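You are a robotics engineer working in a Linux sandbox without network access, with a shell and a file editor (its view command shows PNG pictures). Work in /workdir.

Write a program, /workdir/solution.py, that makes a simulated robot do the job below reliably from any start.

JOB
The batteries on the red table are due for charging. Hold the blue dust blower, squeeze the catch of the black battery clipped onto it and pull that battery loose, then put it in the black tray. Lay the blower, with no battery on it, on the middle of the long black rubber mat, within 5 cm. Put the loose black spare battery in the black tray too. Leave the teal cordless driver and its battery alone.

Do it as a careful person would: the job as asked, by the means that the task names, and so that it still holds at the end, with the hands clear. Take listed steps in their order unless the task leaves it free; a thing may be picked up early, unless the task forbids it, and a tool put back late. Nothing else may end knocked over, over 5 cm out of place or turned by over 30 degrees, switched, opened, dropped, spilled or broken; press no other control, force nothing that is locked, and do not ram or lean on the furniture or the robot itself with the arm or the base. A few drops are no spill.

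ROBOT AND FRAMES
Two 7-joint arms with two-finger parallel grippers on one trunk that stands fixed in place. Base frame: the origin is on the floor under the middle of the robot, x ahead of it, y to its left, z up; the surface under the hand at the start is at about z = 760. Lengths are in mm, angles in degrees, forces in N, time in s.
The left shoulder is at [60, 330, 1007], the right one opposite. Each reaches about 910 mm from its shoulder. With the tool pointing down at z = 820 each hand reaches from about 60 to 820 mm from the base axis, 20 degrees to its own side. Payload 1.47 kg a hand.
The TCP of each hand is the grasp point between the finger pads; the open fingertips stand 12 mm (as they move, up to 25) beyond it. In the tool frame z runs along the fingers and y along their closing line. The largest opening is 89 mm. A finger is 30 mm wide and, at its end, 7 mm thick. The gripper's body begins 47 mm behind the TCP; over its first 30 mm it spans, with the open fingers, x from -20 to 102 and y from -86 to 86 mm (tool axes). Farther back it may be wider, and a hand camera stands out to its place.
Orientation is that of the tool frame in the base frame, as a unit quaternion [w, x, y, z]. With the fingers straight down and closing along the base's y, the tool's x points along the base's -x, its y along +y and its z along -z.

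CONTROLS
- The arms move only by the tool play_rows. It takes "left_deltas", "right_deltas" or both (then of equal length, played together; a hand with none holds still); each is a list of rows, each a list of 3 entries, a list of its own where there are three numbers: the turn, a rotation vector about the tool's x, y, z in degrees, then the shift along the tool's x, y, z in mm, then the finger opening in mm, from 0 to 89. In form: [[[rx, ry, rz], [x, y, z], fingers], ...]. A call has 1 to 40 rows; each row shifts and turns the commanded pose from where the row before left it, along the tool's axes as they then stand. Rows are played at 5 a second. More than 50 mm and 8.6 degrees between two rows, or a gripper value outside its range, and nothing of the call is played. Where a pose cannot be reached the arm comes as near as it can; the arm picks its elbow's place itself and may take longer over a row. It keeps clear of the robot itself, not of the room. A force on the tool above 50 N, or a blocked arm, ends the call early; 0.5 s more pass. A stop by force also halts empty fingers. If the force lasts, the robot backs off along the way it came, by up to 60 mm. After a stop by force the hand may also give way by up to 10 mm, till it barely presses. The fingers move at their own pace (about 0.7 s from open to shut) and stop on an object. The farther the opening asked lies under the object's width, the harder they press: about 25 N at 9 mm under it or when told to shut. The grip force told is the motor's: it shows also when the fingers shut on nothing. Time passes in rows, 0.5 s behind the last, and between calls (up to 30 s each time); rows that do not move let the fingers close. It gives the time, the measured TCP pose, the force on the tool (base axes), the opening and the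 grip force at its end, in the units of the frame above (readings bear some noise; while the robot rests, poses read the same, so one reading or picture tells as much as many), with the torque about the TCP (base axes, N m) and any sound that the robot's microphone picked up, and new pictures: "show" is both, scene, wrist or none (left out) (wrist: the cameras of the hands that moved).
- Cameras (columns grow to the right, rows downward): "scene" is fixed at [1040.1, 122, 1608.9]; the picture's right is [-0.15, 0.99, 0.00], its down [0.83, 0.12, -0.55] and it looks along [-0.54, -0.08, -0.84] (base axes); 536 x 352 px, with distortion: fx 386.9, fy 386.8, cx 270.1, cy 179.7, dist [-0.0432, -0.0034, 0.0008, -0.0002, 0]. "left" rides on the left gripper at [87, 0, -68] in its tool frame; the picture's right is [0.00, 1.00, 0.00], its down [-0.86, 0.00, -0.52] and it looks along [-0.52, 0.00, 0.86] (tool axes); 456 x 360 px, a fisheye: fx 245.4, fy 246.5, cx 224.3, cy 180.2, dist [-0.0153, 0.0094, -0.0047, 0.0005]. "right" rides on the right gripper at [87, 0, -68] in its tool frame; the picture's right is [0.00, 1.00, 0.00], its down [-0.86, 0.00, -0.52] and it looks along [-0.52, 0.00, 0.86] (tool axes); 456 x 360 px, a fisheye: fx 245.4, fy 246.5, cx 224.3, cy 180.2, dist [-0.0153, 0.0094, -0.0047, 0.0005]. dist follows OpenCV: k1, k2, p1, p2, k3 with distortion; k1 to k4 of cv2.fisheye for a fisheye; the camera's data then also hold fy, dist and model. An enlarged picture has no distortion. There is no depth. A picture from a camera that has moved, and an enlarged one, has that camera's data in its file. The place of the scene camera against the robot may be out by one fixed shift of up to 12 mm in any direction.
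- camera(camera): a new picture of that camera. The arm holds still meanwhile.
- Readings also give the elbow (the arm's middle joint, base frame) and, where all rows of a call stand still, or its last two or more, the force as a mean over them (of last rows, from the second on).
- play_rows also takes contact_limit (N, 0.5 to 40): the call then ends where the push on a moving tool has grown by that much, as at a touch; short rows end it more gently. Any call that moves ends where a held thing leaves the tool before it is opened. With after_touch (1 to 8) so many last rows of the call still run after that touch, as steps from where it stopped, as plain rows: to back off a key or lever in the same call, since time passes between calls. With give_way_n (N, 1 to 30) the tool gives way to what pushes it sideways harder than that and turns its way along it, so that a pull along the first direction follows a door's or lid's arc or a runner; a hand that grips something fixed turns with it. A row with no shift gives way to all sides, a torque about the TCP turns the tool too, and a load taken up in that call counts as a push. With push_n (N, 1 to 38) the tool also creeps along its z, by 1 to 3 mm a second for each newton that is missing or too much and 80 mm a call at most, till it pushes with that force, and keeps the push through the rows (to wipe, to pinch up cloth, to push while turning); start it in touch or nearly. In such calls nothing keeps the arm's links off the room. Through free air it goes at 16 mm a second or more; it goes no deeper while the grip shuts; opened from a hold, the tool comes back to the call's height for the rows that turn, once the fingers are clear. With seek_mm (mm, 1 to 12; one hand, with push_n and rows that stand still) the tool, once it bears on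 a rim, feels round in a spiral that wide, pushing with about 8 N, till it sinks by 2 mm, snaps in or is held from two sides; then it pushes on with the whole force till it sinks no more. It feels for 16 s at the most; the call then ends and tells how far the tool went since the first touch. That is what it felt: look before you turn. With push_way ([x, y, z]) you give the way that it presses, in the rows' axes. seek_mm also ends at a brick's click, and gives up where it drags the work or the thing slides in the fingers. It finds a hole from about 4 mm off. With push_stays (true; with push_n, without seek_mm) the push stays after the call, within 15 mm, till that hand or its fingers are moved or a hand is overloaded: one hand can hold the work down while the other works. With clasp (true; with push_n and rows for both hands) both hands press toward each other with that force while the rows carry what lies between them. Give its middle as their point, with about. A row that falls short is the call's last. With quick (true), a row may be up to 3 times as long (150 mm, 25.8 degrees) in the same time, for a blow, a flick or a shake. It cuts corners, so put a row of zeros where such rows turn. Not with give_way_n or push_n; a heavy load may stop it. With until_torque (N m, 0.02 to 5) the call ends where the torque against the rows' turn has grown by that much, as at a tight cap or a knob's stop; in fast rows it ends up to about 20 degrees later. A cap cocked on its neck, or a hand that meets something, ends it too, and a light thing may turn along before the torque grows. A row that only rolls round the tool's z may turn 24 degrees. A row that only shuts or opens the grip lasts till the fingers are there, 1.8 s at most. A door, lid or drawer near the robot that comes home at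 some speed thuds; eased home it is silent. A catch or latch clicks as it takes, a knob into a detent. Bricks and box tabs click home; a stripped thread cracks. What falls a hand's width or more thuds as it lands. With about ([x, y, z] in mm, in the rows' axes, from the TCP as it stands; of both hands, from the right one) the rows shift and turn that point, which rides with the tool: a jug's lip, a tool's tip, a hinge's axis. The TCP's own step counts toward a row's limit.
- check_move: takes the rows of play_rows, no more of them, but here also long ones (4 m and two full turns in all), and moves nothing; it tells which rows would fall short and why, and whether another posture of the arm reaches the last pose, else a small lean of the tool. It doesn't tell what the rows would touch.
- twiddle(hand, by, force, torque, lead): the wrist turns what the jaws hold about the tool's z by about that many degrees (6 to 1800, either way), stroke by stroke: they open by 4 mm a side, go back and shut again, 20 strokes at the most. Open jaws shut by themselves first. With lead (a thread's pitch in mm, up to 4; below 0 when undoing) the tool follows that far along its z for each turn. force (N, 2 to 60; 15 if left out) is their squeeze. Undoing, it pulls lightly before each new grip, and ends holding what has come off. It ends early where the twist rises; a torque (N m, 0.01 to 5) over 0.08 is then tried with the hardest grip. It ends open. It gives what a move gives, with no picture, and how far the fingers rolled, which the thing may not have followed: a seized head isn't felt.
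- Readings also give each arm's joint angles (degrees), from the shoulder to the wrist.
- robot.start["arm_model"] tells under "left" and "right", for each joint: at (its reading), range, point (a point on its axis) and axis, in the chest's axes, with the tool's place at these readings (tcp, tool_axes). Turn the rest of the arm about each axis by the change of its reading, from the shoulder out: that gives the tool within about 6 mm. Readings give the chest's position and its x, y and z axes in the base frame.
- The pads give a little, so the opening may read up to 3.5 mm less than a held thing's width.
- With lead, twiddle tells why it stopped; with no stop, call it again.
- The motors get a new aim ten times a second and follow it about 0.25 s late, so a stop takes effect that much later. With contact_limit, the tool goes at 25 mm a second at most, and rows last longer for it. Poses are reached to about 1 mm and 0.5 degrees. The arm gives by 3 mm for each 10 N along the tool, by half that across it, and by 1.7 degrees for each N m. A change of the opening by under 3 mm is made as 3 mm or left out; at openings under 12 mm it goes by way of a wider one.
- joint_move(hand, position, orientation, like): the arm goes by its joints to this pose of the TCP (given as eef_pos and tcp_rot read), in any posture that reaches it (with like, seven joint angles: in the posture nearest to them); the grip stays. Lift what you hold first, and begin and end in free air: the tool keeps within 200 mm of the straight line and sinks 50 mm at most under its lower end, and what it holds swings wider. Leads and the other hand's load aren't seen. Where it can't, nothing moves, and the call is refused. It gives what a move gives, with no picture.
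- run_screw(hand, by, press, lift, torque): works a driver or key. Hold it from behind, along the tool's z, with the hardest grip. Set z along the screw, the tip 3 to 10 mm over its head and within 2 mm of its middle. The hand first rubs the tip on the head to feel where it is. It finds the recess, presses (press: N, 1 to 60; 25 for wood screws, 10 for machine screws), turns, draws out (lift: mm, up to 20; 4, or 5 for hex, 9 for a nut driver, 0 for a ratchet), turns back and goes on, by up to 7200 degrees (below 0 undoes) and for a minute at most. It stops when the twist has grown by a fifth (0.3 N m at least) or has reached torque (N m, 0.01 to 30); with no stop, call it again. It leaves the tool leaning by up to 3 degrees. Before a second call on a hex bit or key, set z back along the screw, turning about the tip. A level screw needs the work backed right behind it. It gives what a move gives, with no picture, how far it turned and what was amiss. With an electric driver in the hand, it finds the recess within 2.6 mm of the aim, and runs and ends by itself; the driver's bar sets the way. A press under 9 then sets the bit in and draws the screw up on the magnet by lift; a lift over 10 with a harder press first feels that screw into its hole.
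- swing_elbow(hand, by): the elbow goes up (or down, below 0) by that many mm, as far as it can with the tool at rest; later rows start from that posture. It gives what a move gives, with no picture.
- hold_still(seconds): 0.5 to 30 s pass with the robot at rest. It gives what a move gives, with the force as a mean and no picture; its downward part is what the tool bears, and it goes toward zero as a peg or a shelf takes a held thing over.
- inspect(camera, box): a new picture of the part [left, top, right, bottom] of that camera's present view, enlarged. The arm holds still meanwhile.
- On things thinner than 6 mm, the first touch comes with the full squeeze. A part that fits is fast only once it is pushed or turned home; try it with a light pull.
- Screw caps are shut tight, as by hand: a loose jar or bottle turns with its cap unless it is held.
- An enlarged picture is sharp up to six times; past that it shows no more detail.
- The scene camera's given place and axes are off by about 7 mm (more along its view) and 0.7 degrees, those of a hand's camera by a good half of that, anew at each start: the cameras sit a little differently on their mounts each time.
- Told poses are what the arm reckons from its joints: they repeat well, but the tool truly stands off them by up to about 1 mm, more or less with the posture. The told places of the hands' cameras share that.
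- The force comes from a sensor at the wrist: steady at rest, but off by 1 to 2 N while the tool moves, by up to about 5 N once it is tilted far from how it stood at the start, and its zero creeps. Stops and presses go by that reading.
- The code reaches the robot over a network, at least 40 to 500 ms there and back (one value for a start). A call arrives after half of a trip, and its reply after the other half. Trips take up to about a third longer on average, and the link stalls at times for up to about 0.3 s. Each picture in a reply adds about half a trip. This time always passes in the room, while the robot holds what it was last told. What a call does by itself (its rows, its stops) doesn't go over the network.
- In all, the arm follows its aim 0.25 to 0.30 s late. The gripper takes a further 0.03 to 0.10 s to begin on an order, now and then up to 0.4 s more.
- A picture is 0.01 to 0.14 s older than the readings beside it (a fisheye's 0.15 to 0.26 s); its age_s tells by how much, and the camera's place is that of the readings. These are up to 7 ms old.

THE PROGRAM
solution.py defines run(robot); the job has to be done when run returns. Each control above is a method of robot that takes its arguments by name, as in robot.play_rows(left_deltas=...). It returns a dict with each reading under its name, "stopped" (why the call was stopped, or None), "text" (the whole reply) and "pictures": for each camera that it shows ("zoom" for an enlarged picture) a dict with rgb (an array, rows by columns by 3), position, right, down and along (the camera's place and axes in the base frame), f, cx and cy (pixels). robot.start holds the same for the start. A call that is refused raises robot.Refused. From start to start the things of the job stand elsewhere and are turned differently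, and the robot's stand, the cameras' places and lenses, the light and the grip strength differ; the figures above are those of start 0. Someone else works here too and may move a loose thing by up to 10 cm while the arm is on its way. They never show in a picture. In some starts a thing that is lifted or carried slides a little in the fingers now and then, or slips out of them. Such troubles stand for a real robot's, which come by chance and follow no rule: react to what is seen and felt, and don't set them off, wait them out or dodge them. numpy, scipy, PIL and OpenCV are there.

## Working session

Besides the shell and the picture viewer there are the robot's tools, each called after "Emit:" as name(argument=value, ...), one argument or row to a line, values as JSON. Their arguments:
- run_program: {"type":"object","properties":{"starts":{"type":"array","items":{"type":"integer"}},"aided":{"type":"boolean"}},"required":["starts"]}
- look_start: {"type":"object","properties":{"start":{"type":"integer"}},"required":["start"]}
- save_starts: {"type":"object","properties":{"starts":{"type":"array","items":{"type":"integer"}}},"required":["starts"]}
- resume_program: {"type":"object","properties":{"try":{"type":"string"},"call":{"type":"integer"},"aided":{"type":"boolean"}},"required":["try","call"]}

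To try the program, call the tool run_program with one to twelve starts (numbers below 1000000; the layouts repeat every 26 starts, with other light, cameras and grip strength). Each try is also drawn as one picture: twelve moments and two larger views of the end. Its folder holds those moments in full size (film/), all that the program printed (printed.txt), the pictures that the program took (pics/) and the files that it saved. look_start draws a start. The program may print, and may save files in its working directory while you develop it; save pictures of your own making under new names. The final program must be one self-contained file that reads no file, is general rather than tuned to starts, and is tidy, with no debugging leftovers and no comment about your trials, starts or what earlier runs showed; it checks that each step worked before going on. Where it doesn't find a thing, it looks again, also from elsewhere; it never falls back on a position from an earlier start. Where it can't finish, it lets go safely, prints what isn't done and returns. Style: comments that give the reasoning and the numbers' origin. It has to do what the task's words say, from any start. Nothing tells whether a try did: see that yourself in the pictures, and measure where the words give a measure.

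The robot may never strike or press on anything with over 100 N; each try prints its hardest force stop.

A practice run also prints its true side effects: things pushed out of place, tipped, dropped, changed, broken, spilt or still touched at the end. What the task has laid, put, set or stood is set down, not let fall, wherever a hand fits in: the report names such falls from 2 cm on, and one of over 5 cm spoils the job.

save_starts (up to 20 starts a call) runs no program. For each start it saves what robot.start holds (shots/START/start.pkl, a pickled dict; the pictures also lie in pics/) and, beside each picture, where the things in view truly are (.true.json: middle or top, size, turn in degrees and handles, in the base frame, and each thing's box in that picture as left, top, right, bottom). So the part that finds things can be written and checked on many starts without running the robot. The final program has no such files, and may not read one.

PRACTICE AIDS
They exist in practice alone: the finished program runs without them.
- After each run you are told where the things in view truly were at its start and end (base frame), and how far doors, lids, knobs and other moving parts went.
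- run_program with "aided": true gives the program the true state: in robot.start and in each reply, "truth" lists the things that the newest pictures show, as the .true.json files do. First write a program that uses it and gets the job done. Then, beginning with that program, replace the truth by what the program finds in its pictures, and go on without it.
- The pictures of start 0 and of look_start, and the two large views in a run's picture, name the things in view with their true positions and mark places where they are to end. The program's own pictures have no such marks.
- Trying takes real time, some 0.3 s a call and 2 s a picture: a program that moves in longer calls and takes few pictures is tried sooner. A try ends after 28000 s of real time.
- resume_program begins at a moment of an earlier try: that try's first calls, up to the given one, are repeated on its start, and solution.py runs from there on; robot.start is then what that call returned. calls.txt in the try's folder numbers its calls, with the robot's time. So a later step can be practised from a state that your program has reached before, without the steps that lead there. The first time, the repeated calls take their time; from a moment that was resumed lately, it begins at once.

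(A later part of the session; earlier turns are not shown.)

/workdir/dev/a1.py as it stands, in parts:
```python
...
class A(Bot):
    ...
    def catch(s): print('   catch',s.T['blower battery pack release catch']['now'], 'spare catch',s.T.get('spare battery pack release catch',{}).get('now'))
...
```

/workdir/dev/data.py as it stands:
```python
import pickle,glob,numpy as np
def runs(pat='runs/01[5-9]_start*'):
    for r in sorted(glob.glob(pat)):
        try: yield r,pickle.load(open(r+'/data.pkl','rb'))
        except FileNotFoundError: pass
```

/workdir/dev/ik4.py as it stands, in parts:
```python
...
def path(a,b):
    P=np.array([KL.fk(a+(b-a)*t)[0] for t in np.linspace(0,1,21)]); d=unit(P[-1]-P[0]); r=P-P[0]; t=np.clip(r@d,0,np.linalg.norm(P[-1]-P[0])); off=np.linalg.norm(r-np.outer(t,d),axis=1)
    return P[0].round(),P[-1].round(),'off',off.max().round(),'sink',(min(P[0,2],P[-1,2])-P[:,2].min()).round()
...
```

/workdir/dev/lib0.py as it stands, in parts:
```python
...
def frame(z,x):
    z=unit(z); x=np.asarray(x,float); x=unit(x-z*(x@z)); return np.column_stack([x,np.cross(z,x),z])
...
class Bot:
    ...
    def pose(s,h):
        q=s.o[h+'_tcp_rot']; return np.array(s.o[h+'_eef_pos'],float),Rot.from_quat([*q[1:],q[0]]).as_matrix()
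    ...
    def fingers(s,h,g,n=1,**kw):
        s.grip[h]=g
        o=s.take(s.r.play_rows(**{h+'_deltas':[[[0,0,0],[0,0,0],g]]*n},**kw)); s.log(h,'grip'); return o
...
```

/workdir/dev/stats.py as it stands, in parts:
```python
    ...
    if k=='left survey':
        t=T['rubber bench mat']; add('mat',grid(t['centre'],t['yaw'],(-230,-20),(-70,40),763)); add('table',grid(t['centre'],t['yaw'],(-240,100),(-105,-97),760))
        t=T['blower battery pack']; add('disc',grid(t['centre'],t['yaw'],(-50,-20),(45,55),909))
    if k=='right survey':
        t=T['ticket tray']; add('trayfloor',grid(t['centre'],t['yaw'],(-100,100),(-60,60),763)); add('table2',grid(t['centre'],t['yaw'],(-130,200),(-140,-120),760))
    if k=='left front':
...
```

View /workdir/dev/m.png

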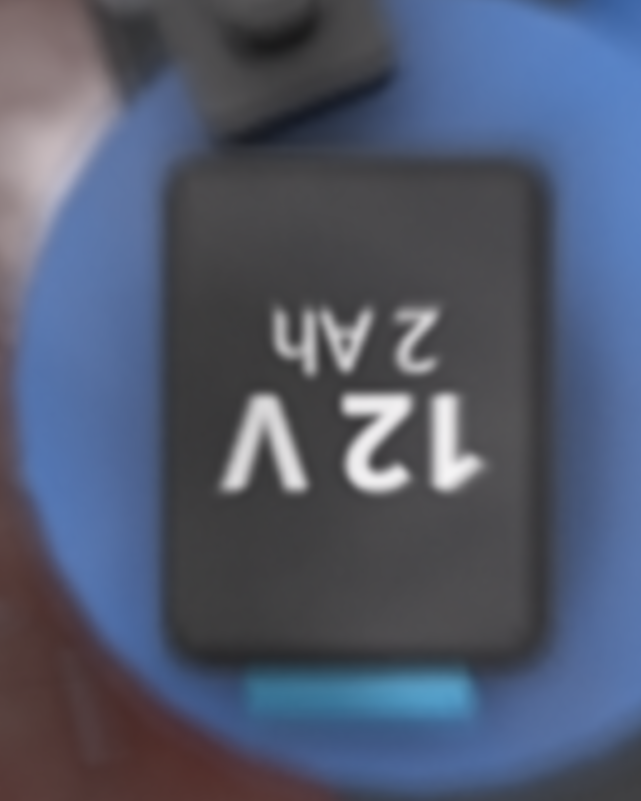

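```bash
cd /workdir; mkdir -p src; cat > src/p1_shapes.py <<'E'
"""Unclip the dust blower's battery, put it and the spare in the tray, lay the blower mid-mat.

The left hand pinches the blower by its round fan housing; the right hand squeezes the battery end
to end, which presses the catch, and pulls it up.  Everything is found with the two hand cameras by
fitting its known shape to the pictures.  Lengths are in mm, angles in degrees, forces in N.
"""
import itertools
import math
from typing import NamedTuple

import cv2
import numpy as np
from scipy.spatial import cKDTree
from scipy.spatial.transform import Rotation

X, Y, Z = np.eye(3)


class Trouble(Exception):
    """A step did not work; the text says why."""


# ---------------------------------------------------------------------------------- geometry

class Pose(NamedTuple):
    """A place `p` and axes `R` (as columns) in the base frame."""
    p: np.ndarray
    R: np.ndarray

    def out(self, points):
        """Points given in this frame, in the base frame."""
        return np.asarray(points, float) @ self.R.T + self.p

    def into(self, points):
        """Points given in the base frame, in this frame."""
        return (np.asarray(points, float) - self.p) @ self.R

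    def shifted(self, by):
        return Pose(self.p + by, self.R)

    def back(self, distance):
        """The tool's pose drawn back along its fingers."""
        return self.shifted(-distance * self.R[:, 2])

    def at_height(self, z):
        return self.shifted((z - self.p[2]) * Z)

    def following(self, old, new):
        """Where this pose goes if it rides on a thing that moves from `old` to `new`."""
        return Pose(new.out(old.into(self.p)), new.R @ old.R.T @ self.R)

    @property
    def heading(self):
        return math.degrees(math.atan2(self.R[1, 0], self.R[0, 0]))


def unit(v):
    return v / np.linalg.norm(v)


def turn(axis, degrees):
    """The rotation matrix for an angle, or a stack of them for an array of angles."""
    return Rotation.from_rotvec(np.multiply.outer(degrees, axis), degrees=True).as_matrix()


def axes(z, x):
    """Axes with this z, and with their x as near to `x` as can be."""
    z = unit(z)
    x = unit(x - z * (x @ z))
    return np.column_stack([x, np.cross(z, x), z])


def level(x, y, z, heading):
    return Pose(np.array([x, y, z], float), turn(Z, heading))


def apart(a, b):
    """The distance and the angle between two poses."""
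    return np.linalg.norm(a.p - b.p), math.degrees(Rotation.from_matrix(a.R.T @ b.R).magnitude())


def ramp(value, zero, one):
    return np.clip((value - zero) / (one - zero), 0, 1)


def grid(*ticks):
    return np.stack(np.meshgrid(*ticks, indexing="ij"), -1).reshape(-1, len(ticks))


def box(low, high, step=8):
    """Points on the surface of a box."""
    points = grid(*[np.linspace(a, b, math.ceil((b - a) / step) + 1) for a, b in zip(low, high)])
    return points[(np.isclose(points, low) | np.isclose(points, high)).any(1)]


def rod(a, b, radius, step=8):
    """Points on the surface of a cylinder from `a` to `b`."""
    a, b = np.array(a, float), np.array(b, float)
    length = np.linalg.norm(b - a)
    points = box((-radius, -radius, 0), (radius, radius, length), step)
    across = points[:, :2]
    across *= (np.abs(across).max(1) / np.linalg.norm(across, axis=1).clip(1e-6))[:, None]
    return Pose(a, axes(b - a, X + Y + Z)).out(points)


def best_fit(score, start, spread, rounds=10, count=60):
    """Cross-entropy search near `start`.  `score` rates rows of parameters; gives (best, score)."""
    draw = np.random.default_rng(0)
    best = mean = np.array(start, float)
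    shape = np.diag(np.square(spread, dtype=float))
    for _ in range(rounds):
        rows = np.vstack([best, draw.multivariate_normal(mean, shape, count)])
        scores = score(rows)
        elite = rows[np.argsort(-scores)[:count // 6]]
        shape = 0.25 * shape + 0.75 * (elite - mean).T @ (elite - mean) / len(elite)
        best, mean = elite[0], elite.mean(0)
    return best, scores.max()


# ------------------------------------------------------------------------------------ shapes
# Sizes are measured on the things themselves.  Each has its x along its length and its z up.

TABLE = 760.0
SHEET = 3.0                                # the thickness of the mat and of the tray's floor
MAT = np.array([250, 85, 1.5])             # half sizes, about the middle
TRAY = np.array([130, 95, 17.5])
TRAY_WALL = 5.0
RIM = TABLE + 2 * TRAY[2]
BATTERY = np.array([34, 26, 17.0])         # the catch stands 5 mm out of its +x end
CATCH = 5.0

# The blower stands on its motor, with the flat fan housing on top and the battery on that.  Its
# origin is on the mat under the housing's centre; x is where the battery's catch points.
BLOWER_FOOT = TABLE + SHEET
HOUSING_RADIUS, HOUSING_THICKNESS, HOUSING_MIDDLE = 64.0, 48.0, 122.0
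BLOWER_BLUE = [rod((0, 0, 98), (0, 0, 146), HOUSING_RADIUS, 12),
               rod((0, 0, 77), (0, 0, 98), 43, 20),                  # neck
               box((-40, -40, 0), (40, 40, 77), 20),                 # motor
               box((-16, 40, 42), (16, 121, 72), 12),                # handle, with the trigger
               rod((-13, 40, 117), (-99, 58, 117), 24, 12)]          # root of the nozzle
BLOWER = BLOWER_BLUE + [rod((-99, 58, 117), (-153, 70, 117), 20, 12)]
BLOWER_MIDDLE = np.array([-43.5, 28.6, 0])     # of its outline, nozzle and handle included
SEAT = np.array([12, -7, 163.0])               # the middle of the battery while it is clipped on


def fingertip(gap):
    """How far the fingertips stand beyond the TCP: their links swing them out as they shut."""
    return float(np.interp(gap, [0, 52, 73, 89], [25, 22.3, 17.6, 12]))


def hand_parts(gap):
    """The gripper as boxes in the tool frame."""
    h, tip = gap / 2, fingertip(gap)
    finger = [box((-15, h, -20), (15, h + 8, tip), 5),
              box((-12, h, -35), (12, h + 16, -20)),                 # knuckle
              box((-10, h, -48), (10, h + 32, -35)),                 # links
              box((-10, h, -75), (10, h + 44, -48))]
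    return finger + [part * [1, -1, 1] for part in finger] + [
        box((-25, -50, -145), (25, 50, -42), 12),                    # body
        box((-57, -18, -115), (-25, 18, -77), 12),                   # connector
        box((25, -22, -92), (108, 22, -52), 10),                     # camera
        box((-45, -45, -250), (45, 45, -145), 18)]                   # wrist


def tray_walls():
    """Points on the tray's walls, in its frame."""
    return np.vstack([points[(np.abs(points[:, :2]) > half[:2] - 0.1).any(1)]
                      for half in (TRAY, TRAY - [TRAY_WALL, TRAY_WALL, 0])
                      for points in [box(-half, half, 5)]])


def battery_label():
    """The print on a battery's top as seen from above: 4 px a mm, +x up, 40 mm x 48 mm."""
    label = np.zeros((160, 192), np.float32)
    for text, stroke, top, height, width in (("12 V", 11, 11, 13, 35), ("2 Ah", 6, -4, 9, 22)):
        ink = np.zeros((120, 300), np.uint8)
        cv2.putText(ink, text, (15, 90), cv2.FONT_HERSHEY_SIMPLEX, 3, 255, stroke)
        left, upper, w, h = cv2.boundingRect(ink)
        ink = cv2.resize(ink[upper:upper + h, left:left + w], (4 * width, 4 * height))
        label[80 - 4 * top:80 - 4 * (top - height), 96 - 2 * width:96 + 2 * width] = ink
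    return label
E
cat > src/p2_view.py <<'E'


# ---------------------------------------------------------------------------------- pictures

class View:
    """A hand camera's picture without its fisheye distortion, and maps of its colours (0 to 1)."""

    FOCAL, WIDTH, HEIGHT = 245.0, 720, 520         # keeps the middle's scale and nearly all the field

    def __init__(self, picture, tool, gap):
        self.tool, self.gap = tool, gap
        self.told = Pose(np.array(picture["position"], float),
                         np.column_stack([picture[key] for key in ("right", "down", "along")]))
        self.eye = self.told
        self.centre = np.array([self.WIDTH, self.HEIGHT]) / 2
        lens = [[picture["f"], 0, picture["cx"]], [0, picture["fy"], picture["cy"]], [0, 0, 1]]
        flat = [[self.FOCAL, 0, self.centre[0]], [0, self.FOCAL, self.centre[1]], [0, 0, 1]]
        source = cv2.fisheye.initUndistortRectifyMap(
            np.array(lens), np.array(picture["dist"], float), np.eye(3), np.array(flat),
            (self.WIDTH, self.HEIGHT), cv2.CV_32FC1)
        rgb = cv2.GaussianBlur(picture["rgb"].astype(np.float32), (0, 0), 0.6)      # against grain
        rgb = cv2.remap(rgb, *source, cv2.INTER_LINEAR, borderValue=(-1, -1, -1))
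        self.inside = rgb.min(2) >= 0

        # Ratios of colours hardly depend on the light.  Redness is within 0.12 of zero on black
        # things, over 0.2 on the table, and under -0.3 on the blower and the catches.  Blue
        # exceeds green by 0.7 of that on the blower, but only by 0.3 on a catch.
        log = np.log(rgb.clip(0) + 8)
        self.light = log.mean(2)
        redness = log[..., 0] - log[..., 1:].mean(2)
        hue = (log[..., 2] - log[..., 1]) / (-redness).clip(0.1)
        bright = ramp(self.light, math.log(110), math.log(150))
        self.blue = ramp(redness, -0.15, -0.3) * ramp(hue, 0.4, 0.55)
        self.cyan = ramp(redness, -0.2, -0.5) * ramp(hue, 0.55, 0.35) * ramp(hue, -0.1, 0.1)
        self.black = ramp(np.abs(redness), 0.22, 0.1) * (1 - bright)
        self.table = np.maximum(ramp(redness, 0.1, 0.22), bright * ramp(redness, -0.15, -0.08))
        self.correct(np.zeros(3))

    def correct(self, offset):
        """Moves the camera by its mount's error (tool axes) and marks what the hand leaves free."""
        self.eye = self.told.shifted(self.tool.R @ offset)
        hand = cv2.dilate(self.cover(self.tool, hand_parts(self.gap)), np.ones((5, 5)))
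        self.free = (self.inside & (hand == 0)).astype(np.float32)

    def pixels(self, points):
        seen = self.eye.into(points)
        return self.centre + self.FOCAL * seen[..., :2] / seen[..., 2:].clip(1e-3)

    def ray(self, pixel):
        return unit(self.eye.R @ np.append(pixel - self.centre, self.FOCAL))

    def sample(self, points, *maps):
        """The maps' values where the points show; zero off the picture."""
        where = self.pixels(points).clip(-9, 9999).astype(np.float32)
        values = [cv2.remap(m, where, None, cv2.INTER_LINEAR) for m in maps]
        return values if len(maps) > 1 else values[0]

    def cover(self, pose, parts):
        """The mask of a thing that is made of convex parts."""
        mask = np.zeros((self.HEIGHT, self.WIDTH), np.uint8)
        for part in parts:
            points = pose.out(part)
            points = points[self.eye.into(points)[:, 2] > 10]
            if len(points):
                corners = cv2.convexHull(np.int32(self.pixels(points) * 8))
                cv2.fillConvexPoly(mask, corners, 1, shift=3)
        return mask

    def from_above(self, low, high, z, step, *maps):
        """The maps on a level plane, rows along x and columns along y; and each cell's place."""
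        xs, ys = np.arange(low[0], high[0], step), np.arange(low[1], high[1], step)
        places = grid(xs, ys, [z]).reshape(len(xs), len(ys), 3)
        return self.sample(places, *maps), places


def mount_error(views):
    """How far a hand's camera sits from its told place, from how its open fingers show in it."""
    # The fingers stay put in the pictures while the room behind them changes, so the mean of
    # several pictures has them dark on a brighter ground.
    view = views[-1]
    light = np.mean([v.light for v in views], 0)
    h, tip = view.gap / 2, fingertip(view.gap)
    edges = [((15, h + 7, -18), (15, h + 7, tip - 3), Y), ((15, h + 2, tip), (15, h + 5, tip), Z),
             ((12, h, tip), (-12, h, tip), unit(Z - Y)), ((-15, h, tip - 3), (-15, h, -14), -Y)]
    lines = [(np.linspace(a, b, 12) * side, way * side)
             for a, b, way in edges for side in ([1, 1, 1], [1, -1, 1])]
    inner, outer = (np.vstack([line + s * way for line, way in lines]) for s in (-0.8, 0.8))

    def score(offsets):
        shift = (view.eye.p - view.told.p) @ view.tool.R - offsets[:, None]
        step = (view.sample(view.tool.out(outer + shift), light)
                - view.sample(view.tool.out(inner + shift), light))
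        return np.tanh(2 * step).mean(1)

    return best_fit(score, np.zeros(3), [4, 4, 4], rounds=12, count=300)[0]
E
cat > dev/h.py <<'E'
import sys,glob,pickle,time; sys.path.insert(0,'dev')
from data import runs
exec(''.join(open(f).read() for f in sorted(glob.glob('src/p[1-3]*.py'))))
def tool_of(d):
    h=d['hand']; q=d['read'][h+'_tcp_rot']
    return Pose(np.array(d['read'][h+'_eef_pos'],float),Rotation.from_quat([*q[1:],q[0]]).as_matrix())
def view_of(d): return View(d['pic'],tool_of(d),d['read'][d['hand']+'_finger_gap'])
def true_pose(d,name):
    t=d['truth'][name]; a=t['yaw']+90
    if name=='dust blower':
        c=np.array(t['centre'])+turn(Z,a)@[43.5,-28.6,0]; return level(c[0],c[1],BLOWER_FOOT,a)
    return level(*t['centre'],a)
def wrap(a,m=360): return (a+m/2)%m-m/2
def u8(m): return np.clip(m*255,0,255).astype(np.uint8)
np.set_printoptions(suppress=True,precision=1,linewidth=200)
E
cat > dev/t_cal.py <<'E'
exec(open('dev/h.py').read())
ims=[]
for r,D in runs():
    out=[]
    for h,sets in(('right',[('survey',),('survey','b200','b110'),('placed','survey2','final'),('survey','b200','b110','b50','placed','survey2','final')]),('left',[('survey',),('survey','high','front','survey3')])):
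        for tags in sets:
            V=[view_of(d) for d in D if d['hand']==h and d['tag'] in tags and d['read'][h+'_finger_gap']>88]
            out.append(mount_error(V) if V else None)
    print(r[5:].ljust(12),*out)
D=list(runs('runs/016_start5'))[0][1]
for d in D:
    if (d['hand'][0]+':'+d['tag']) in('l:survey','r:survey','r:b50','r:s120'):
        v=view_of(d); ims.append(np.hstack([np.dstack([u8(v.blue),u8(v.cyan),u8(v.table)]),np.dstack([u8(v.black),u8(v.black),u8(v.black*.7+.3*(1-v.free))])]))
cv2.imwrite('dev/m.png',np.vstack(ims))
E
python dev/t_cal.py
```

```text
015_start0   [-0.7 -0.8 -5.9] [ 0.7 -0.4 -7.3] [-1.1 -0.7 -5. ] [-1.  -0.7 -5.1] [-2.4  0.1  4.9] [-2.7 -0.3  4.9]
015_start1   [-1.6  0.8  5.3] [-1.1  0.5  5.3] [-1.5  0.7  5.4] [-1.6  0.7  5.7] [-0.1 -1.1  2.9] [ 0.6 -0.9  3.2]
016_start10  [ 4.7  0.9 -4.9] [ 5.7  1.1 -5.3] [ 5.8  0.8 -5.7] [ 5.1  0.8 -5.3] [-2.3  3.6  9.8] [-2.5  3.5 10.6]
016_start12  [3.1 1.7 0.8] [ 4.1  1.8 -0.1] [3.1 1.5 1. ] [2.8 1.5 1.1] [-5.1 -3.3  6.4] [-5.4 -3.3  7. ]
016_start13  [ 0.4  2.1 -2.6] [ 0.8  1.6 -3.1] [ 0.5  1.7 -3.2] [ 0.1  1.9 -3. ] [-0.5 -1.2  6.9] [-0.4 -0.9  7.3]
016_start2   [ 0.9  3.6 -1.7] [ 2.4  3.4 -1.7] [ 0.8  3.2 -0.5] [ 0.9  3.3 -0.7] [ 2.2 -1.   0.7] [ 1.5 -1.1  1.2]
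016_start3   [-3.   1.4 -4.9] [-1.4  1.1 -5.8] [-2.   1.1 -5.3] [-1.9  1.1 -5.1] [0.5 0.7 5.8] [2.6 0.3 5.7]
016_start5   [-0.2  2.7 -2.4] [ 0.6  2.4 -1.8] [-0.1  2.7 -1.3] [ 0.1  2.6 -1.5] [-1.4  0.5  5.1] [-2.1  0.4  4.7]
016_start6   [ 1.9 -1.1  6.4] [ 2.  -1.2  6.8] [ 2.  -0.9  5.6] [ 2.  -0.9  5.7] [-7.4 -1.   5.9] [-7.5 -1.   6.6]
016_start7   [ 3.6 -1.2  2.9] [ 5.5 -1.6  2.1] [ 4.5 -1.5  2.3] [ 4.4 -1.5  2.4] [ 0.5 -0.4 -0.4] [ 0.1 -0.6  0.1]
016_start8   [ 2.7 -3.8 -4.9] [ 2.8 -3.7 -4.6] [ 2.9 -4.1 -5.2] [ 2.6 -4.  -4.9] [ 3.9 -5.2 -7.7] [ 2.9 -5.8 -7.5]
016_start9   [-5.7 -3.2  6.1] [-5.8 -2.9  6.8] [-6.2 -2.6  7.2] [-6.3 -2.6  6.9] [-2.4 -0.1 -1.3] [-2.6 -0.6 -1.1]
017_start11  [-7.7  0.1 11.4] [-7.5  0.2 11.9] [-8.  -0.1 11.6] [-8.1 -0.1 11.8] [-2.4  4.7  1.8] [-2.8  4.9  2.5]
017_start14  [ 0.1  2.5 -1.8] [ 0.1  2.5 -1.8] None [ 0.1  2.5 -1.8] [-2.5 -2.6 -2.9] [-2.5 -2.6 -2.9]
017_start15  [-4.2 -2.3  3.2] [-3.3 -1.8  3.3] [-3.6 -1.8  3.7] [-3.8 -1.8  3.9] [ 1.7  0.1 -2.3] [ 3.1  0.7 -1.4]
017_start16  [-1.3 -1.1 -0.2] [-0.2 -1.4 -1.6] [-1.1 -1.4 -0.5] [-1.1 -1.3 -0.5] [-2.9  0.2  4.6] [-3.3  0.4  5.2]
017_start17  [-0.2  0.9 -4.6] [ 0.5  0.5 -4.9] [-0.3 -0.  -3.8] [-0.3 -0.1 -3.8] [-5.1  1.6  2.2] [-5.   1.5  2.8]
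017_start18  [-3.8  1.9  8.2] [-3.4  1.5  8.1] [-3.5  2.1  8.3] [-3.5  2.1  8.3] [-4.3 -2.1  2.8] [-4.4 -2.1  3.5]
017_start19  [-1.1  0.6  2.8] [-0.7  0.8  2.4] [-1.5  0.9  4. ] [-1.5  0.9  4.1] [-3.4  2.8 10.3] [-2.8  1.9  9.4]
017_start20  [-5.1  3.9  8.6] [-4.6  3.8  8.6] [-5.5  3.8  8.3] [-5.5  3.8  8.8] [ 4.4 -0.8 -0.3] [ 3.8 -1.1  0.3]
017_start21  [-0.6  2.4  3.8] [-0.6  2.   4.5] [0.  3.  2.7] [-0.1  2.9  2.9] [-4.1  0.8  8.2] [-3.9  0.5  8.7]
017_start22  [-4.8 -0.5  7. ] [-4.4 -0.1  6.3] [-4.8 -0.6  6.9] [-4.8 -0.6  7. ] [-5.5 -2.9  3. ] [-5.7 -3.   2.7]
017_start25  [-6.5 -1.8  7.5] [-4.8 -2.7  6.4] [-6.1 -1.9  7.2] [-6.  -2.   7.3] [ 3.   0.4 -3.2] [ 2.4  0.5 -2.7]
017_start4   [-0.1 -6.1  0.5] [ 2.2 -7.5 -0.8] [ 0.3 -6.   0.1] [ 1.  -6.5 -0.7] [ 3.9 -3.9 -2.9] [ 4.1 -3.7 -0.7]
```

View /workdir/dev/m.png

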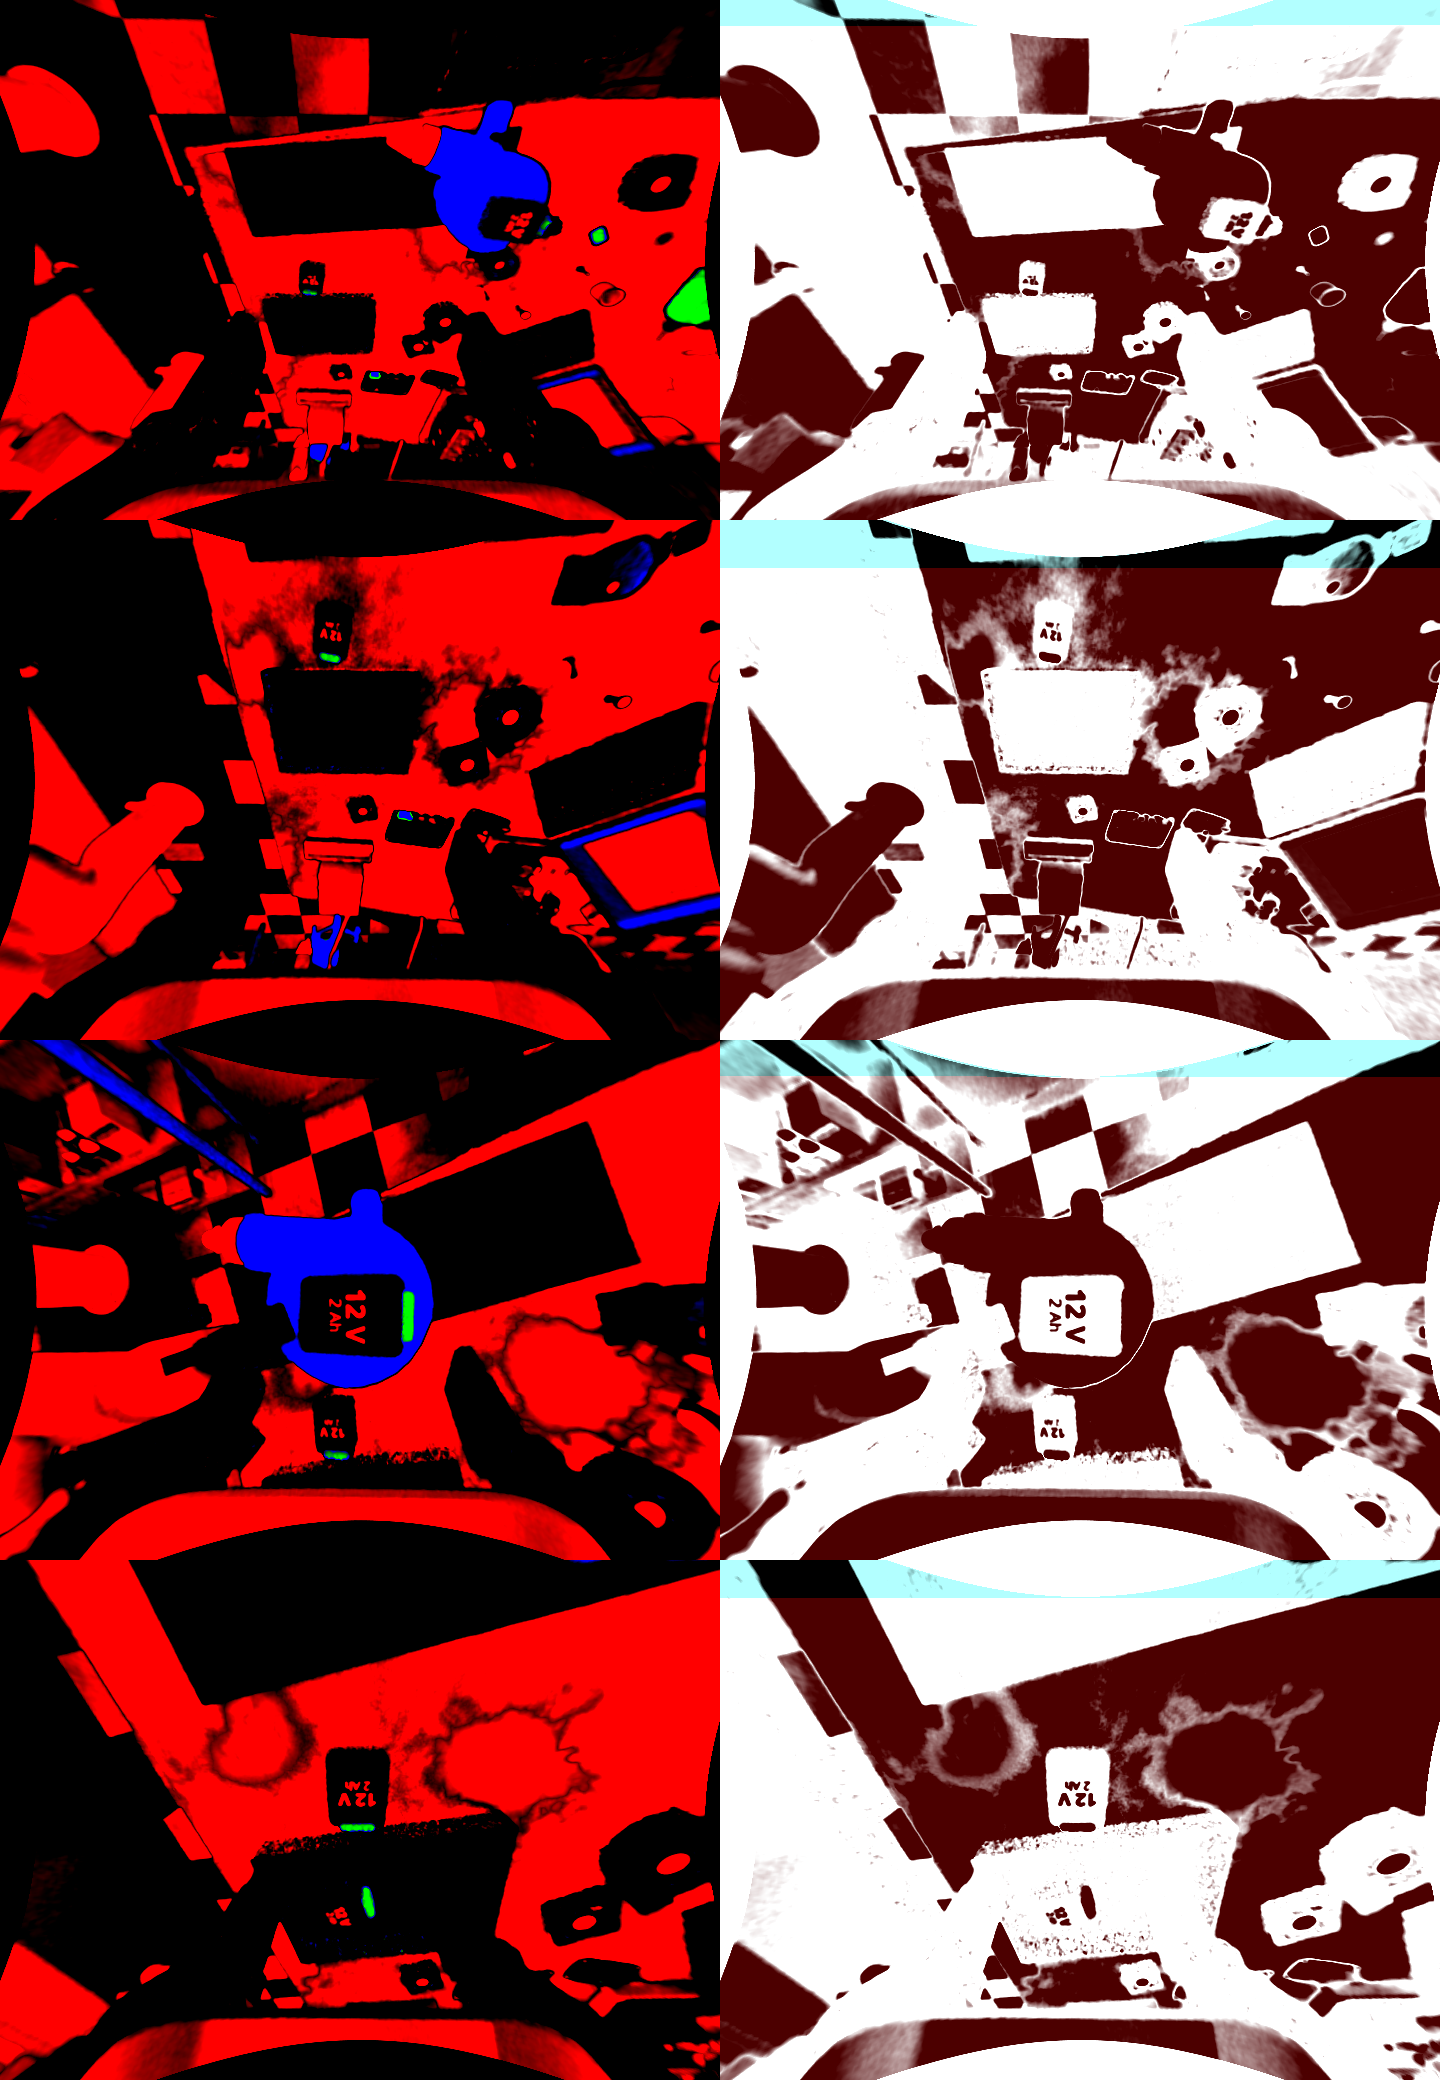

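```bash
cd /workdir; python - <<'E'
import re
s=open('src/p1_shapes.py').read()
a=s.index('def hand_parts'); b=s.index('def tray_walls')
s=s[:a]+'''def jaw_parts(gap):
    """The gripper's fingers and body as boxes in the tool frame."""
    h, tip = gap / 2, fingertip(gap)
    finger = [box((-15, h, -20), (15, h + 8, tip), 5),
              box((-12, h, -35), (12, h + 16, -20)),                 # knuckle
              box((-10, h, -48), (10, h + 32, -35)),                 # links
              box((-10, h, -75), (10, h + 44, -48))]
    return finger + [part * [1, -1, 1] for part in finger] + [box((-25, -50, -145), (25, 50, -42), 12)]


def hand_points(gap):
    return np.vstack(jaw_parts(gap) + [box((25, -22, -92), (108, 22, -52), 10),        # camera
                                       box((-57, -18, -115), (-25, 18, -77), 12),      # connector
                                       box((-45, -45, -250), (45, 45, -145), 18)])     # wrist


'''+s[b:]
a=s.index('def battery_label')
s=s[:a]+'''def label_ink(points):
    """How white a battery's top is at points in its frame: the print, blurred by 1.5 mm."""
    label = np.zeros((240, 240), np.float32)                         # 4 px a mm, +x up, +y left
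    for text, stroke, top, height, width in (("12 V", 11, 11, 13, 35), ("2 Ah", 6, -4, 9, 22)):
        ink = np.zeros((120, 300), np.uint8)
        cv2.putText(ink, text, (15, 90), cv2.FONT_HERSHEY_SIMPLEX, 3, 255, stroke)
        left, upper, w, h = cv2.boundingRect(ink)
        ink = cv2.resize(ink[upper:upper + h, left:left + w], (4 * width, 4 * height))
        label[120 - 4 * top:120 - 4 * (top - height), 120 - 2 * width:120 + 2 * width] = ink
    rows, columns = np.int32(120 - 4 * points[:, :2]).clip(0, 239).T
    return cv2.GaussianBlur(label, (0, 0), 6)[rows, columns] / 255
'''
open('src/p1_shapes.py','w').write(s)
s=open('src/p2_view.py').read()
s=s.replace('hand_parts','jaw_parts')
s=s.replace('''        self.correct(np.zeros(3))
''','''        self.vivid = self.light + 2.5 * np.abs(redness)    # rises from a black thing to anything else
        self.correct(np.zeros(3))
''')
open('src/p2_view.py','w').write(s)
E
cat > src/p3_find.py <<'E'


# ----------------------------------------------------------------------------------- finding

LOW, HIGH = np.array([250, -550]), np.array([960, 500])      # the part of the table within reach


def placed(points, places, turns):
    """The points of one shape at many poses."""
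    return points @ turns.transpose(0, 2, 1) + places[:, None]


def eye_in(view, places, turns):
    """The camera's place in the frames of many poses."""
    return (view.eye.p - places)[:, None] @ turns


def outline_score(view, half, places, turns, margin, weight):
    """For a black box at many poses: how well its outline shows in the picture (-1 to 1)."""
    step = half[0] / 8
    edges = [(half * (s * a + t * b + along * c), s * a, t * b)
             for a, b, c in ((X, Y, Z), (Y, Z, X), (Z, X, Y)) for s in (1, -1) for t in (1, -1)
             for along in np.linspace(-1, 1, int(2 * half @ c / step) + 2)[1:-1]]
    points, first, second = map(np.array, zip(*edges))
    # An edge belongs to the outline if just one of its two faces is turned to the camera.
    sight = eye_in(view, places, turns) - points
    shows = ((sight * first).sum(2) > 0) != ((sight * second).sum(2) > 0)
    (inner, a), (outer, b) = (view.sample(placed(points + s * (first + second), places, turns),
                                          view.vivid, weight) for s in (-margin, margin))
    return (shows * a * b * np.tanh((outer - inner) / 0.5)).sum(1) / shows.sum(1).clip(1)


def sweep(picture, places, pattern, radius, headings, count):
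    """The `count` best (x, y, heading) for a pattern in a picture from above."""
    step = places[1, 0, 0] - places[0, 0, 0]
    ticks = np.arange(-(radius // step), radius // step + 1) * step
    scores = np.array([cv2.filter2D(picture, -1, np.float32(pattern(grid(ticks, ticks, [0]) @ turn(Z, h)))
                                    .reshape(len(ticks), -1), borderType=cv2.BORDER_CONSTANT)
                       for h in headings])
    best, peaks = scores.max(0), []
    for _ in range(count):
        cell = np.unravel_index(best.argmax(), best.shape)
        peaks.append([*places[cell][:2], headings[scores[:, cell[0], cell[1]].argmax()]])
        best[np.linalg.norm(places - places[cell], axis=2) < 40] = -np.inf
    return peaks


def find_rectangle(view, half, hidden):
    """The black mat or tray, or None.  `hidden` lists (pose, parts) of other things to pass over."""
    weight = view.free.copy()
    for pose, parts in hidden:
        weight *= 1 - view.cover(pose, parts)

    def pattern(points):
        beyond = (np.abs(points) - half)[:, :2].max(1)
        return ((beyond < 0) & (beyond > -12)) * 1.0 - ((beyond > 0) & (beyond < 12)) * 1.0

    def score(rows):
        places = np.column_stack([rows[:, :2], np.full(len(rows), TABLE + half[2])])
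        return outline_score(view, half, places, turn(Z, rows[:, 2]), 3, weight)

    picture, places = view.from_above(LOW, HIGH, TABLE + 1.5 * half[2], 5, (view.black - 0.5) * weight)
    seeds = sweep(picture, places, pattern, half[0] * 1.3 + 12, np.arange(-90, 90, 3), 3)
    (x, y, heading), quality = max((best_fit(score, seed, [5, 5, 2]) for seed in seeds),
                                   key=lambda fit: fit[1])
    return level(x, y, TABLE + half[2], heading), quality


def find_blower(views, guess=None):
    """The blower, upright, from the overlap of its blue parts with the pictures' blue; or None."""
    wanted = [view.blue * view.free for view in views]

    def overlap(row):
        pose, shares = level(*row[:2], BLOWER_FOOT, row[2]), []
        for view, blue in zip(views, wanted):
            mask = view.cover(pose, BLOWER_BLUE)
            # What the battery would hide tells nothing, as it may be on or off.
            if view.eye.p[2] > pose.p[2] + SEAT[2]:
                mask &= ~view.cover(pose, [box(SEAT - BATTERY, SEAT + BATTERY, 99)])
            hit, shown = cv2.mean(blue, mask)[0], cv2.mean(view.free, mask)[0]
            shares.append((2 * hit - shown) * cv2.countNonZero(mask))
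        return shares

    if guess is None:
        # The housing is the widest patch of blue; the nozzle and handle then tell the heading.
        picture, places = views[0].from_above(LOW, HIGH, BLOWER_FOOT + HOUSING_MIDDLE, 5, wanted[0])
        (x, y, _), = sweep(picture, places, lambda points: np.linalg.norm(points, axis=1) < 75, 75, [0], 1)
        rows = grid(x + np.arange(-40, 41, 20), y + np.arange(-40, 41, 20), np.arange(-180, 180, 20))
        start = max(rows, key=lambda row: overlap(row)[0])
    else:
        start = [*guess.p[:2], guess.heading]
    pose = level(*start[:2], BLOWER_FOOT, start[2])
    areas = np.array([(view.cover(pose, BLOWER_BLUE) * view.free).sum() + 1000 for view in views])
    (x, y, heading), quality = best_fit(lambda rows: np.array([overlap(row) / areas for row in rows]).mean(1),
                                        start, [10, 10, 8], rounds=8, count=36)
    return level(x, y, BLOWER_FOOT, heading), quality


LABEL_POINTS = grid(np.arange(-18, 18.1, 1.5), np.arange(-21, 21.1, 1.5), [BATTERY[2]])
LABEL_INK = label_ink(LABEL_POINTS)
CATCH_POINTS = grid([BATTERY[0] + CATCH / 2], [-9, -3, 3, 9], [-4, 2, 8])
BODY_POINTS = grid([-27, -20, 20, 27], [-19, -6, 6, 19], [-10, 0, 10])


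def battery_signs(view, light, places, turns):
    """For a battery at many poses: how well its label, outline, catch and black body show."""
    eye = eye_in(view, places, turns)
    shade, free = view.sample(placed(LABEL_POINTS, places, turns), light, view.free)
    shade, ink = (v - (v * free).sum(1, keepdims=True) / free.sum(1, keepdims=True).clip(1)
                  for v in (shade, LABEL_INK))
    match = (shade * ink * free).sum(1) / np.sqrt(((shade ** 2 + 0.01) * free).sum(1)
                                                  * (ink ** 2).sum(1) + 1e-9)
    label = match * ramp((eye[:, 0, 2] - BATTERY[2]) / np.linalg.norm(eye[:, 0], axis=1), 0.15, 0.35)

    # The edges are rounded, which takes 1.5 mm off the outline; the margin is a pixel and a half.
    margin = 1.5 * np.linalg.norm(eye, axis=2).mean() / view.FOCAL + 0.5
    outline = outline_score(view, BATTERY - 1.3, places, turns, margin, view.free)

    # The catch is hidden where the line of sight passes the battery's end face.
    sight = eye - CATCH_POINTS
    at_face = CATCH_POINTS + sight * (CATCH / 2) / (-sight[..., :1]).clip(1e-3)
    shows = (np.abs(at_face[..., 1:]) > BATTERY[1:] - 1).any(2)
    cyan, free = view.sample(placed(CATCH_POINTS, places, turns), view.cyan, view.free)
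    catch = (shows * free * (1.4 * cyan - 0.4)).mean(1)

    body = view.sample(placed(BODY_POINTS, places, turns), view.black).mean(1)
    return np.array([label, outline, catch, body])


def fit_battery(view, guess, floor, spread, tilt=0):
    """The battery near `guess` whose lowest corner is at the height `floor`, and its four signs."""
    blur = 1.2 * view.FOCAL / np.linalg.norm(guess.p - view.eye.p)           # as the label's pattern
    light = cv2.GaussianBlur(view.light, (0, 0), blur)

    def poses(rows):
        turns = Rotation.from_rotvec(rows[:, 2:], degrees=True).as_matrix() @ guess.R
        return np.column_stack([rows[:, :2], floor + np.abs(turns[:, 2]) @ BATTERY]), turns

    def score(rows):
        return [1, 0.7, 0.3, 0.3] @ battery_signs(view, light, *poses(rows))

    best, _ = best_fit(score, [*guess.p[:2], 0, 0, 0], [spread, spread, tilt, tilt, 1.5 * spread],
                       rounds=14 if tilt else 9, count=120)
    places, turns = poses(best[None])
    return Pose(places[0], turns[0]), battery_signs(view, light, places, turns)[:, 0]


def label_seeds(view, floor, low, high, count):
    """Places where the label of an upright battery may be."""
    z = floor + 2 * BATTERY[2]
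    (light, black, free), places = view.from_above(low, high, z, 2, view.light, view.black, view.free)
    fine = cv2.GaussianBlur(light, (0, 0), 0.6) - cv2.GaussianBlur(light, (0, 0), 4)
    fine *= free / np.sqrt(cv2.GaussianBlur(fine ** 2, (0, 0), 8) + 0.005)
    fine *= ramp(cv2.GaussianBlur(black, (0, 0), 10), 0.2, 0.5)

    def pattern(points):
        ink, top = label_ink(points), np.linalg.norm(points, axis=1) < 24
        return (ink - ink[top].mean()) * top

    return [level(x, y, floor + BATTERY[2], heading)
            for x, y, heading in sweep(fine, places, pattern, 24, np.arange(-180, 180, 10), count)]
E
cat > dev/t_rect.py <<'E'
exec(open('dev/h.py').read())
for r,D in runs():
    out=[]; t0=time.time()
    for h in('left','right'):
        V=[(d,view_of(d)) for d in D if d['hand']==h and d['tag'] in('survey','survey3','final','survey2')]
        off=mount_error([V[0][1]])
        for d,v in V:
            v.correct(off); hid=[]
            def rep(n,f,name,m):
                T=true_pose(d,name); out.append('%s %3.0f %3.0f %4.1f q%.2f'%(n,*(f[0].p-T.p)[:2],wrap(f[0].heading-T.heading,m),f[1]))
            if h=='left':
                b=find_blower([v]); rep('B',b,'dust blower',360)
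                m=find_rectangle(v,MAT,[(b[0],BLOWER)]); rep('M',m,'rubber bench mat',180)
                if d['tag']=='survey': rep('T',find_rectangle(v,TRAY,[(m[0],[box(-MAT,MAT,999)])]),'ticket tray',180)
            elif d['tag']!='survey2': rep('T',find_rectangle(v,TRAY,[]),'ticket tray',180)
    print(r[9:].ljust(8),' | '.join(out),'%.1fs'%(time.time()-t0))
E
python dev/t_rect.py
```

```text
start0   B   6  -1  0.2 q0.48 | M   5   5  0.3 q0.67 | T   6  12  0.5 q0.86 | B   5  -2 -0.8 q0.54 | M   2   5  0.4 q0.76 | T  -1  -0 -0.0 q0.89 | T  -0  -0  0.2 q0.92 2.3s
start1   B   3  -4 -0.5 q0.51 | M   1   2 -0.1 q0.69 | T  -2   8 -1.3 q0.71 | B  -1  -4 -1.6 q0.57 | M  -0   2 -0.1 q0.75 | T  -0   2  0.1 q0.91 | T  -0   2 -0.2 q0.88 2.3s
start10  B   4  -3  0.4 q0.52 | M   1   2  0.1 q0.67 | T   2   6  0.2 q0.91 | B   2  -2  0.4 q0.56 | M  -2   2  0.3 q0.75 | T  -2   1  0.0 q0.91 | T  -2   1 -0.4 q0.90 2.3s
start12  B   6  -7  0.5 q0.51 | M   1  -4 -0.0 q0.69 | T   2  -4 -0.1 q0.97 | B   3  -6 -0.1 q0.56 | M   1  -3  0.0 q0.76 | T  -3  -5 -0.4 q0.91 2.1s
start13  B   4  -5  0.0 q0.54 | M  -1  -1  0.3 q0.66 | T  -2   1 -0.2 q0.97 | B   1  -4  0.1 q0.53 | M  -0  -2  0.0 q0.75 | T  -2   2 -0.1 q0.83 2.1s
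start2   B   4  -5 -0.0 q0.39 | M   2  -0  0.3 q0.66 | T   6   2  0.5 q0.86 | B   2  -6 -0.9 q0.51 | M   0  -0  0.4 q0.74 | T  -0  -1  0.0 q0.88 | T   1  -1  0.2 q0.90 2.3s
start3   B   1  -2 -0.1 q0.36 | M  -2   2  0.1 q0.72 | T  -3   9 -0.0 q0.70 | B  -2  -5 -2.0 q0.56 | M  -4   2 -0.0 q0.74 | T   1  -2  0.6 q0.93 | T   1  -1  0.4 q0.92 2.2s
start5   B   1  -2  1.0 q0.55 | M  -3   2  0.3 q0.63 | T  -3   6  1.2 q0.82 | B  -1   0  0.9 q0.55 | M  -4   2  0.1 q0.67 | T  -0  -1 -0.6 q0.88 | T  -1  -1 -0.4 q0.91 2.1s
start6   B   5  -3  0.6 q0.51 | M   3  -1  0.5 q0.65 | T   4   0  0.3 q0.96 | B   3  -4  0.1 q0.54 | M   2  -1  0.4 q0.71 | T  -2  -0 -0.3 q0.91 | T  -2  -0 -0.1 q0.89 2.1s
start7   B   9  -4  0.1 q0.54 | M   6   4  0.1 q0.70 | T   3  10 -0.2 q0.88 | B   3  -3  0.3 q0.52 | M  -0   2 -0.3 q0.72 | T  -1  -4  0.3 q0.91 | T  -2  -5 -0.0 q0.90 2.1s
start8   B   5  -7  1.7 q0.48 | M   2  -2 -0.1 q0.71 | T  -0   0  0.7 q0.78 | B   2  -5 -0.1 q0.55 | M  -1  -1  0.4 q0.76 | T   2   5  0.3 q0.91 | T   2   5  0.1 q0.92 2.1s
start9   B   3  -2  0.0 q0.53 | M   2   4 -0.1 q0.67 | T  -1  13  0.2 q0.67 | B   1  -0  0.2 q0.58 | M   1   5 -0.2 q0.74 | T   2   0  0.1 q0.88 | T   1   1 -0.0 q0.89 2.1s
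start11  B   1  -4  0.6 q0.50 | M   1   2  0.4 q0.66 | T  -2   5  0.6 q0.91 | B  -1  -4 -0.4 q0.55 | M  -4   1  0.2 q0.74 | T  -3  -0  0.0 q0.90 | T  -3  -0  0.2 q0.92 2.2s
start14  B   3  -6  0.6 q0.52 | M  -1  -3  0.3 q0.63 | T  -3  -3 -1.6 q0.77 | T  -1   0 -0.2 q0.87 1.2s
start15  B   1  -4  0.9 q0.52 | M  -1  -1  0.5 q0.68 | T  -0   2 -1.2 q0.67 | B  -2  -5 -0.1 q0.60 | M  -3   0  0.4 q0.74 | T   0   2  0.3 q0.90 | T  -0   2  0.4 q0.90 2.1s
start16  B   7  -8  2.2 q0.52 | M   3   0 -0.3 q0.73 | T   1   4 -0.1 q0.94 | B   2  -5 -0.3 q0.58 | M   1   0 -0.2 q0.78 | T   0   2  0.1 q0.93 | T   0   2  0.3 q0.93 2.1s
start17  B   4  -6 -0.2 q0.58 | M   2   0 -0.6 q0.63 | T  -3   5 -0.6 q0.94 | B   1  -1 -0.9 q0.58 | M   1   1 -0.6 q0.69 | T  -1  -1 -0.1 q0.83 | T  -0  -1 -0.2 q0.90 2.1s
start18  B  -0  -6  0.7 q0.53 | M  -3  -2 -0.0 q0.72 | T  -5  -2 -1.2 q0.70 | B  -2  -6  0.2 q0.62 | M  -3  -2 -0.1 q0.72 | T   1   3 -0.5 q0.93 | T   1   3 -0.5 q0.93 2.1s
start19  B   1  -2 -0.5 q0.55 | M  -1   1  0.3 q0.64 | T  11   4 -0.3 q0.73 | B   1  -4  0.0 q0.61 | M  -1   1  0.1 q0.70 | T  -1   2 -0.5 q0.91 | T  -1   2 -0.4 q0.92 2.1s
start20  B   3  -4 -0.5 q0.44 | M   2   2 -0.2 q0.66 | T   4   8 -0.2 q0.86 | B   3  -2  0.1 q0.52 | M  -1   3 -0.0 q0.73 | T  -7  -0 -0.2 q0.92 | T  -7  -0  0.0 q0.92 2.1s
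start21  B   5  -3  0.8 q0.51 | M   3   4 -0.2 q0.72 | T   4  11  0.2 q0.91 | B   2  -2  0.0 q0.58 | M   3   5 -0.2 q0.76 | T  -0  -3 -0.1 q0.96 | T  -1  -4 -0.2 q0.96 2.1s
start22  B   1  -8  1.3 q0.45 | M  -5  -0 -0.6 q0.71 | T  -9   1 -1.2 q0.84 | B  -4  -5 -1.2 q0.54 | M  -8   0 -0.6 q0.75 | T  -2   1 -0.2 q0.93 | T  -2   1  0.1 q0.94 2.1s
start25  B   5  -2 -0.4 q0.54 | M   5   3  0.6 q0.60 | T   5   8  0.1 q0.87 | B   4   0  1.2 q0.56 | M   3   3  0.5 q0.69 | T  -0   3 -0.1 q0.92 | T  -0   3 -0.2 q0.90 2.1s
start4   B   3  -5 -0.0 q0.56 | M   3  -3  0.2 q0.66 | T   3  -1 -0.5 q0.65 | B   2  -5  1.3 q0.62 | M   2  -1  0.3 q0.70 | T   1  -3 -0.3 q0.91 | T   1  -3 -0.4 q0.91 2.1s
```

```bash
cd /workdir; cat > dev/t_ov.py <<'E'
exec(open('dev/h.py').read())
ims=[]
for r,D in runs('runs/016_start[26]'):
  for d in D:
    if (d['hand'][0]+':'+d['tag']) in('l:survey','l:survey3','l:high','l:front','l:front2','r:b110'):
        h=d['hand']; v=view_of(d); v.correct(mount_error([view_of(x) for x in D if x['hand']==h and x['tag']=='survey']))
        T=true_pose(d,'dust blower'); im=np.dstack([u8(v.blue*.6+np.exp(v.light)/400),u8(np.exp(v.light)/255),u8(np.exp(v.light)/255)])
        im[v.free==0]//=2
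        c=np.int32(v.pixels(T.out([-20,20,90]))); m=cv2.resize(v.cover(T,BLOWER_BLUE)*255,None,fx=2,fy=2); im=cv2.resize(im,None,fx=2,fy=2)
        cv2.drawContours(im,cv2.findContours((m>127).astype(np.uint8),cv2.RETR_LIST,cv2.CHAIN_APPROX_NONE)[0],-1,(0,255,255),1)
        im=cv2.copyMakeBorder(im,400,400,400,400,0); x,y=2*c+400; k=170 if 'surv' in d['tag'] else 330
        ims.append(cv2.resize(im[y-k:y+k,x-k:x+k],(520,520)))
cv2.imwrite('dev/m.png',np.vstack([np.hstack(ims[i:i+3]) for i in range(0,12,3)]))
E
python dev/t_ov.py
```

```text
(no output)
```

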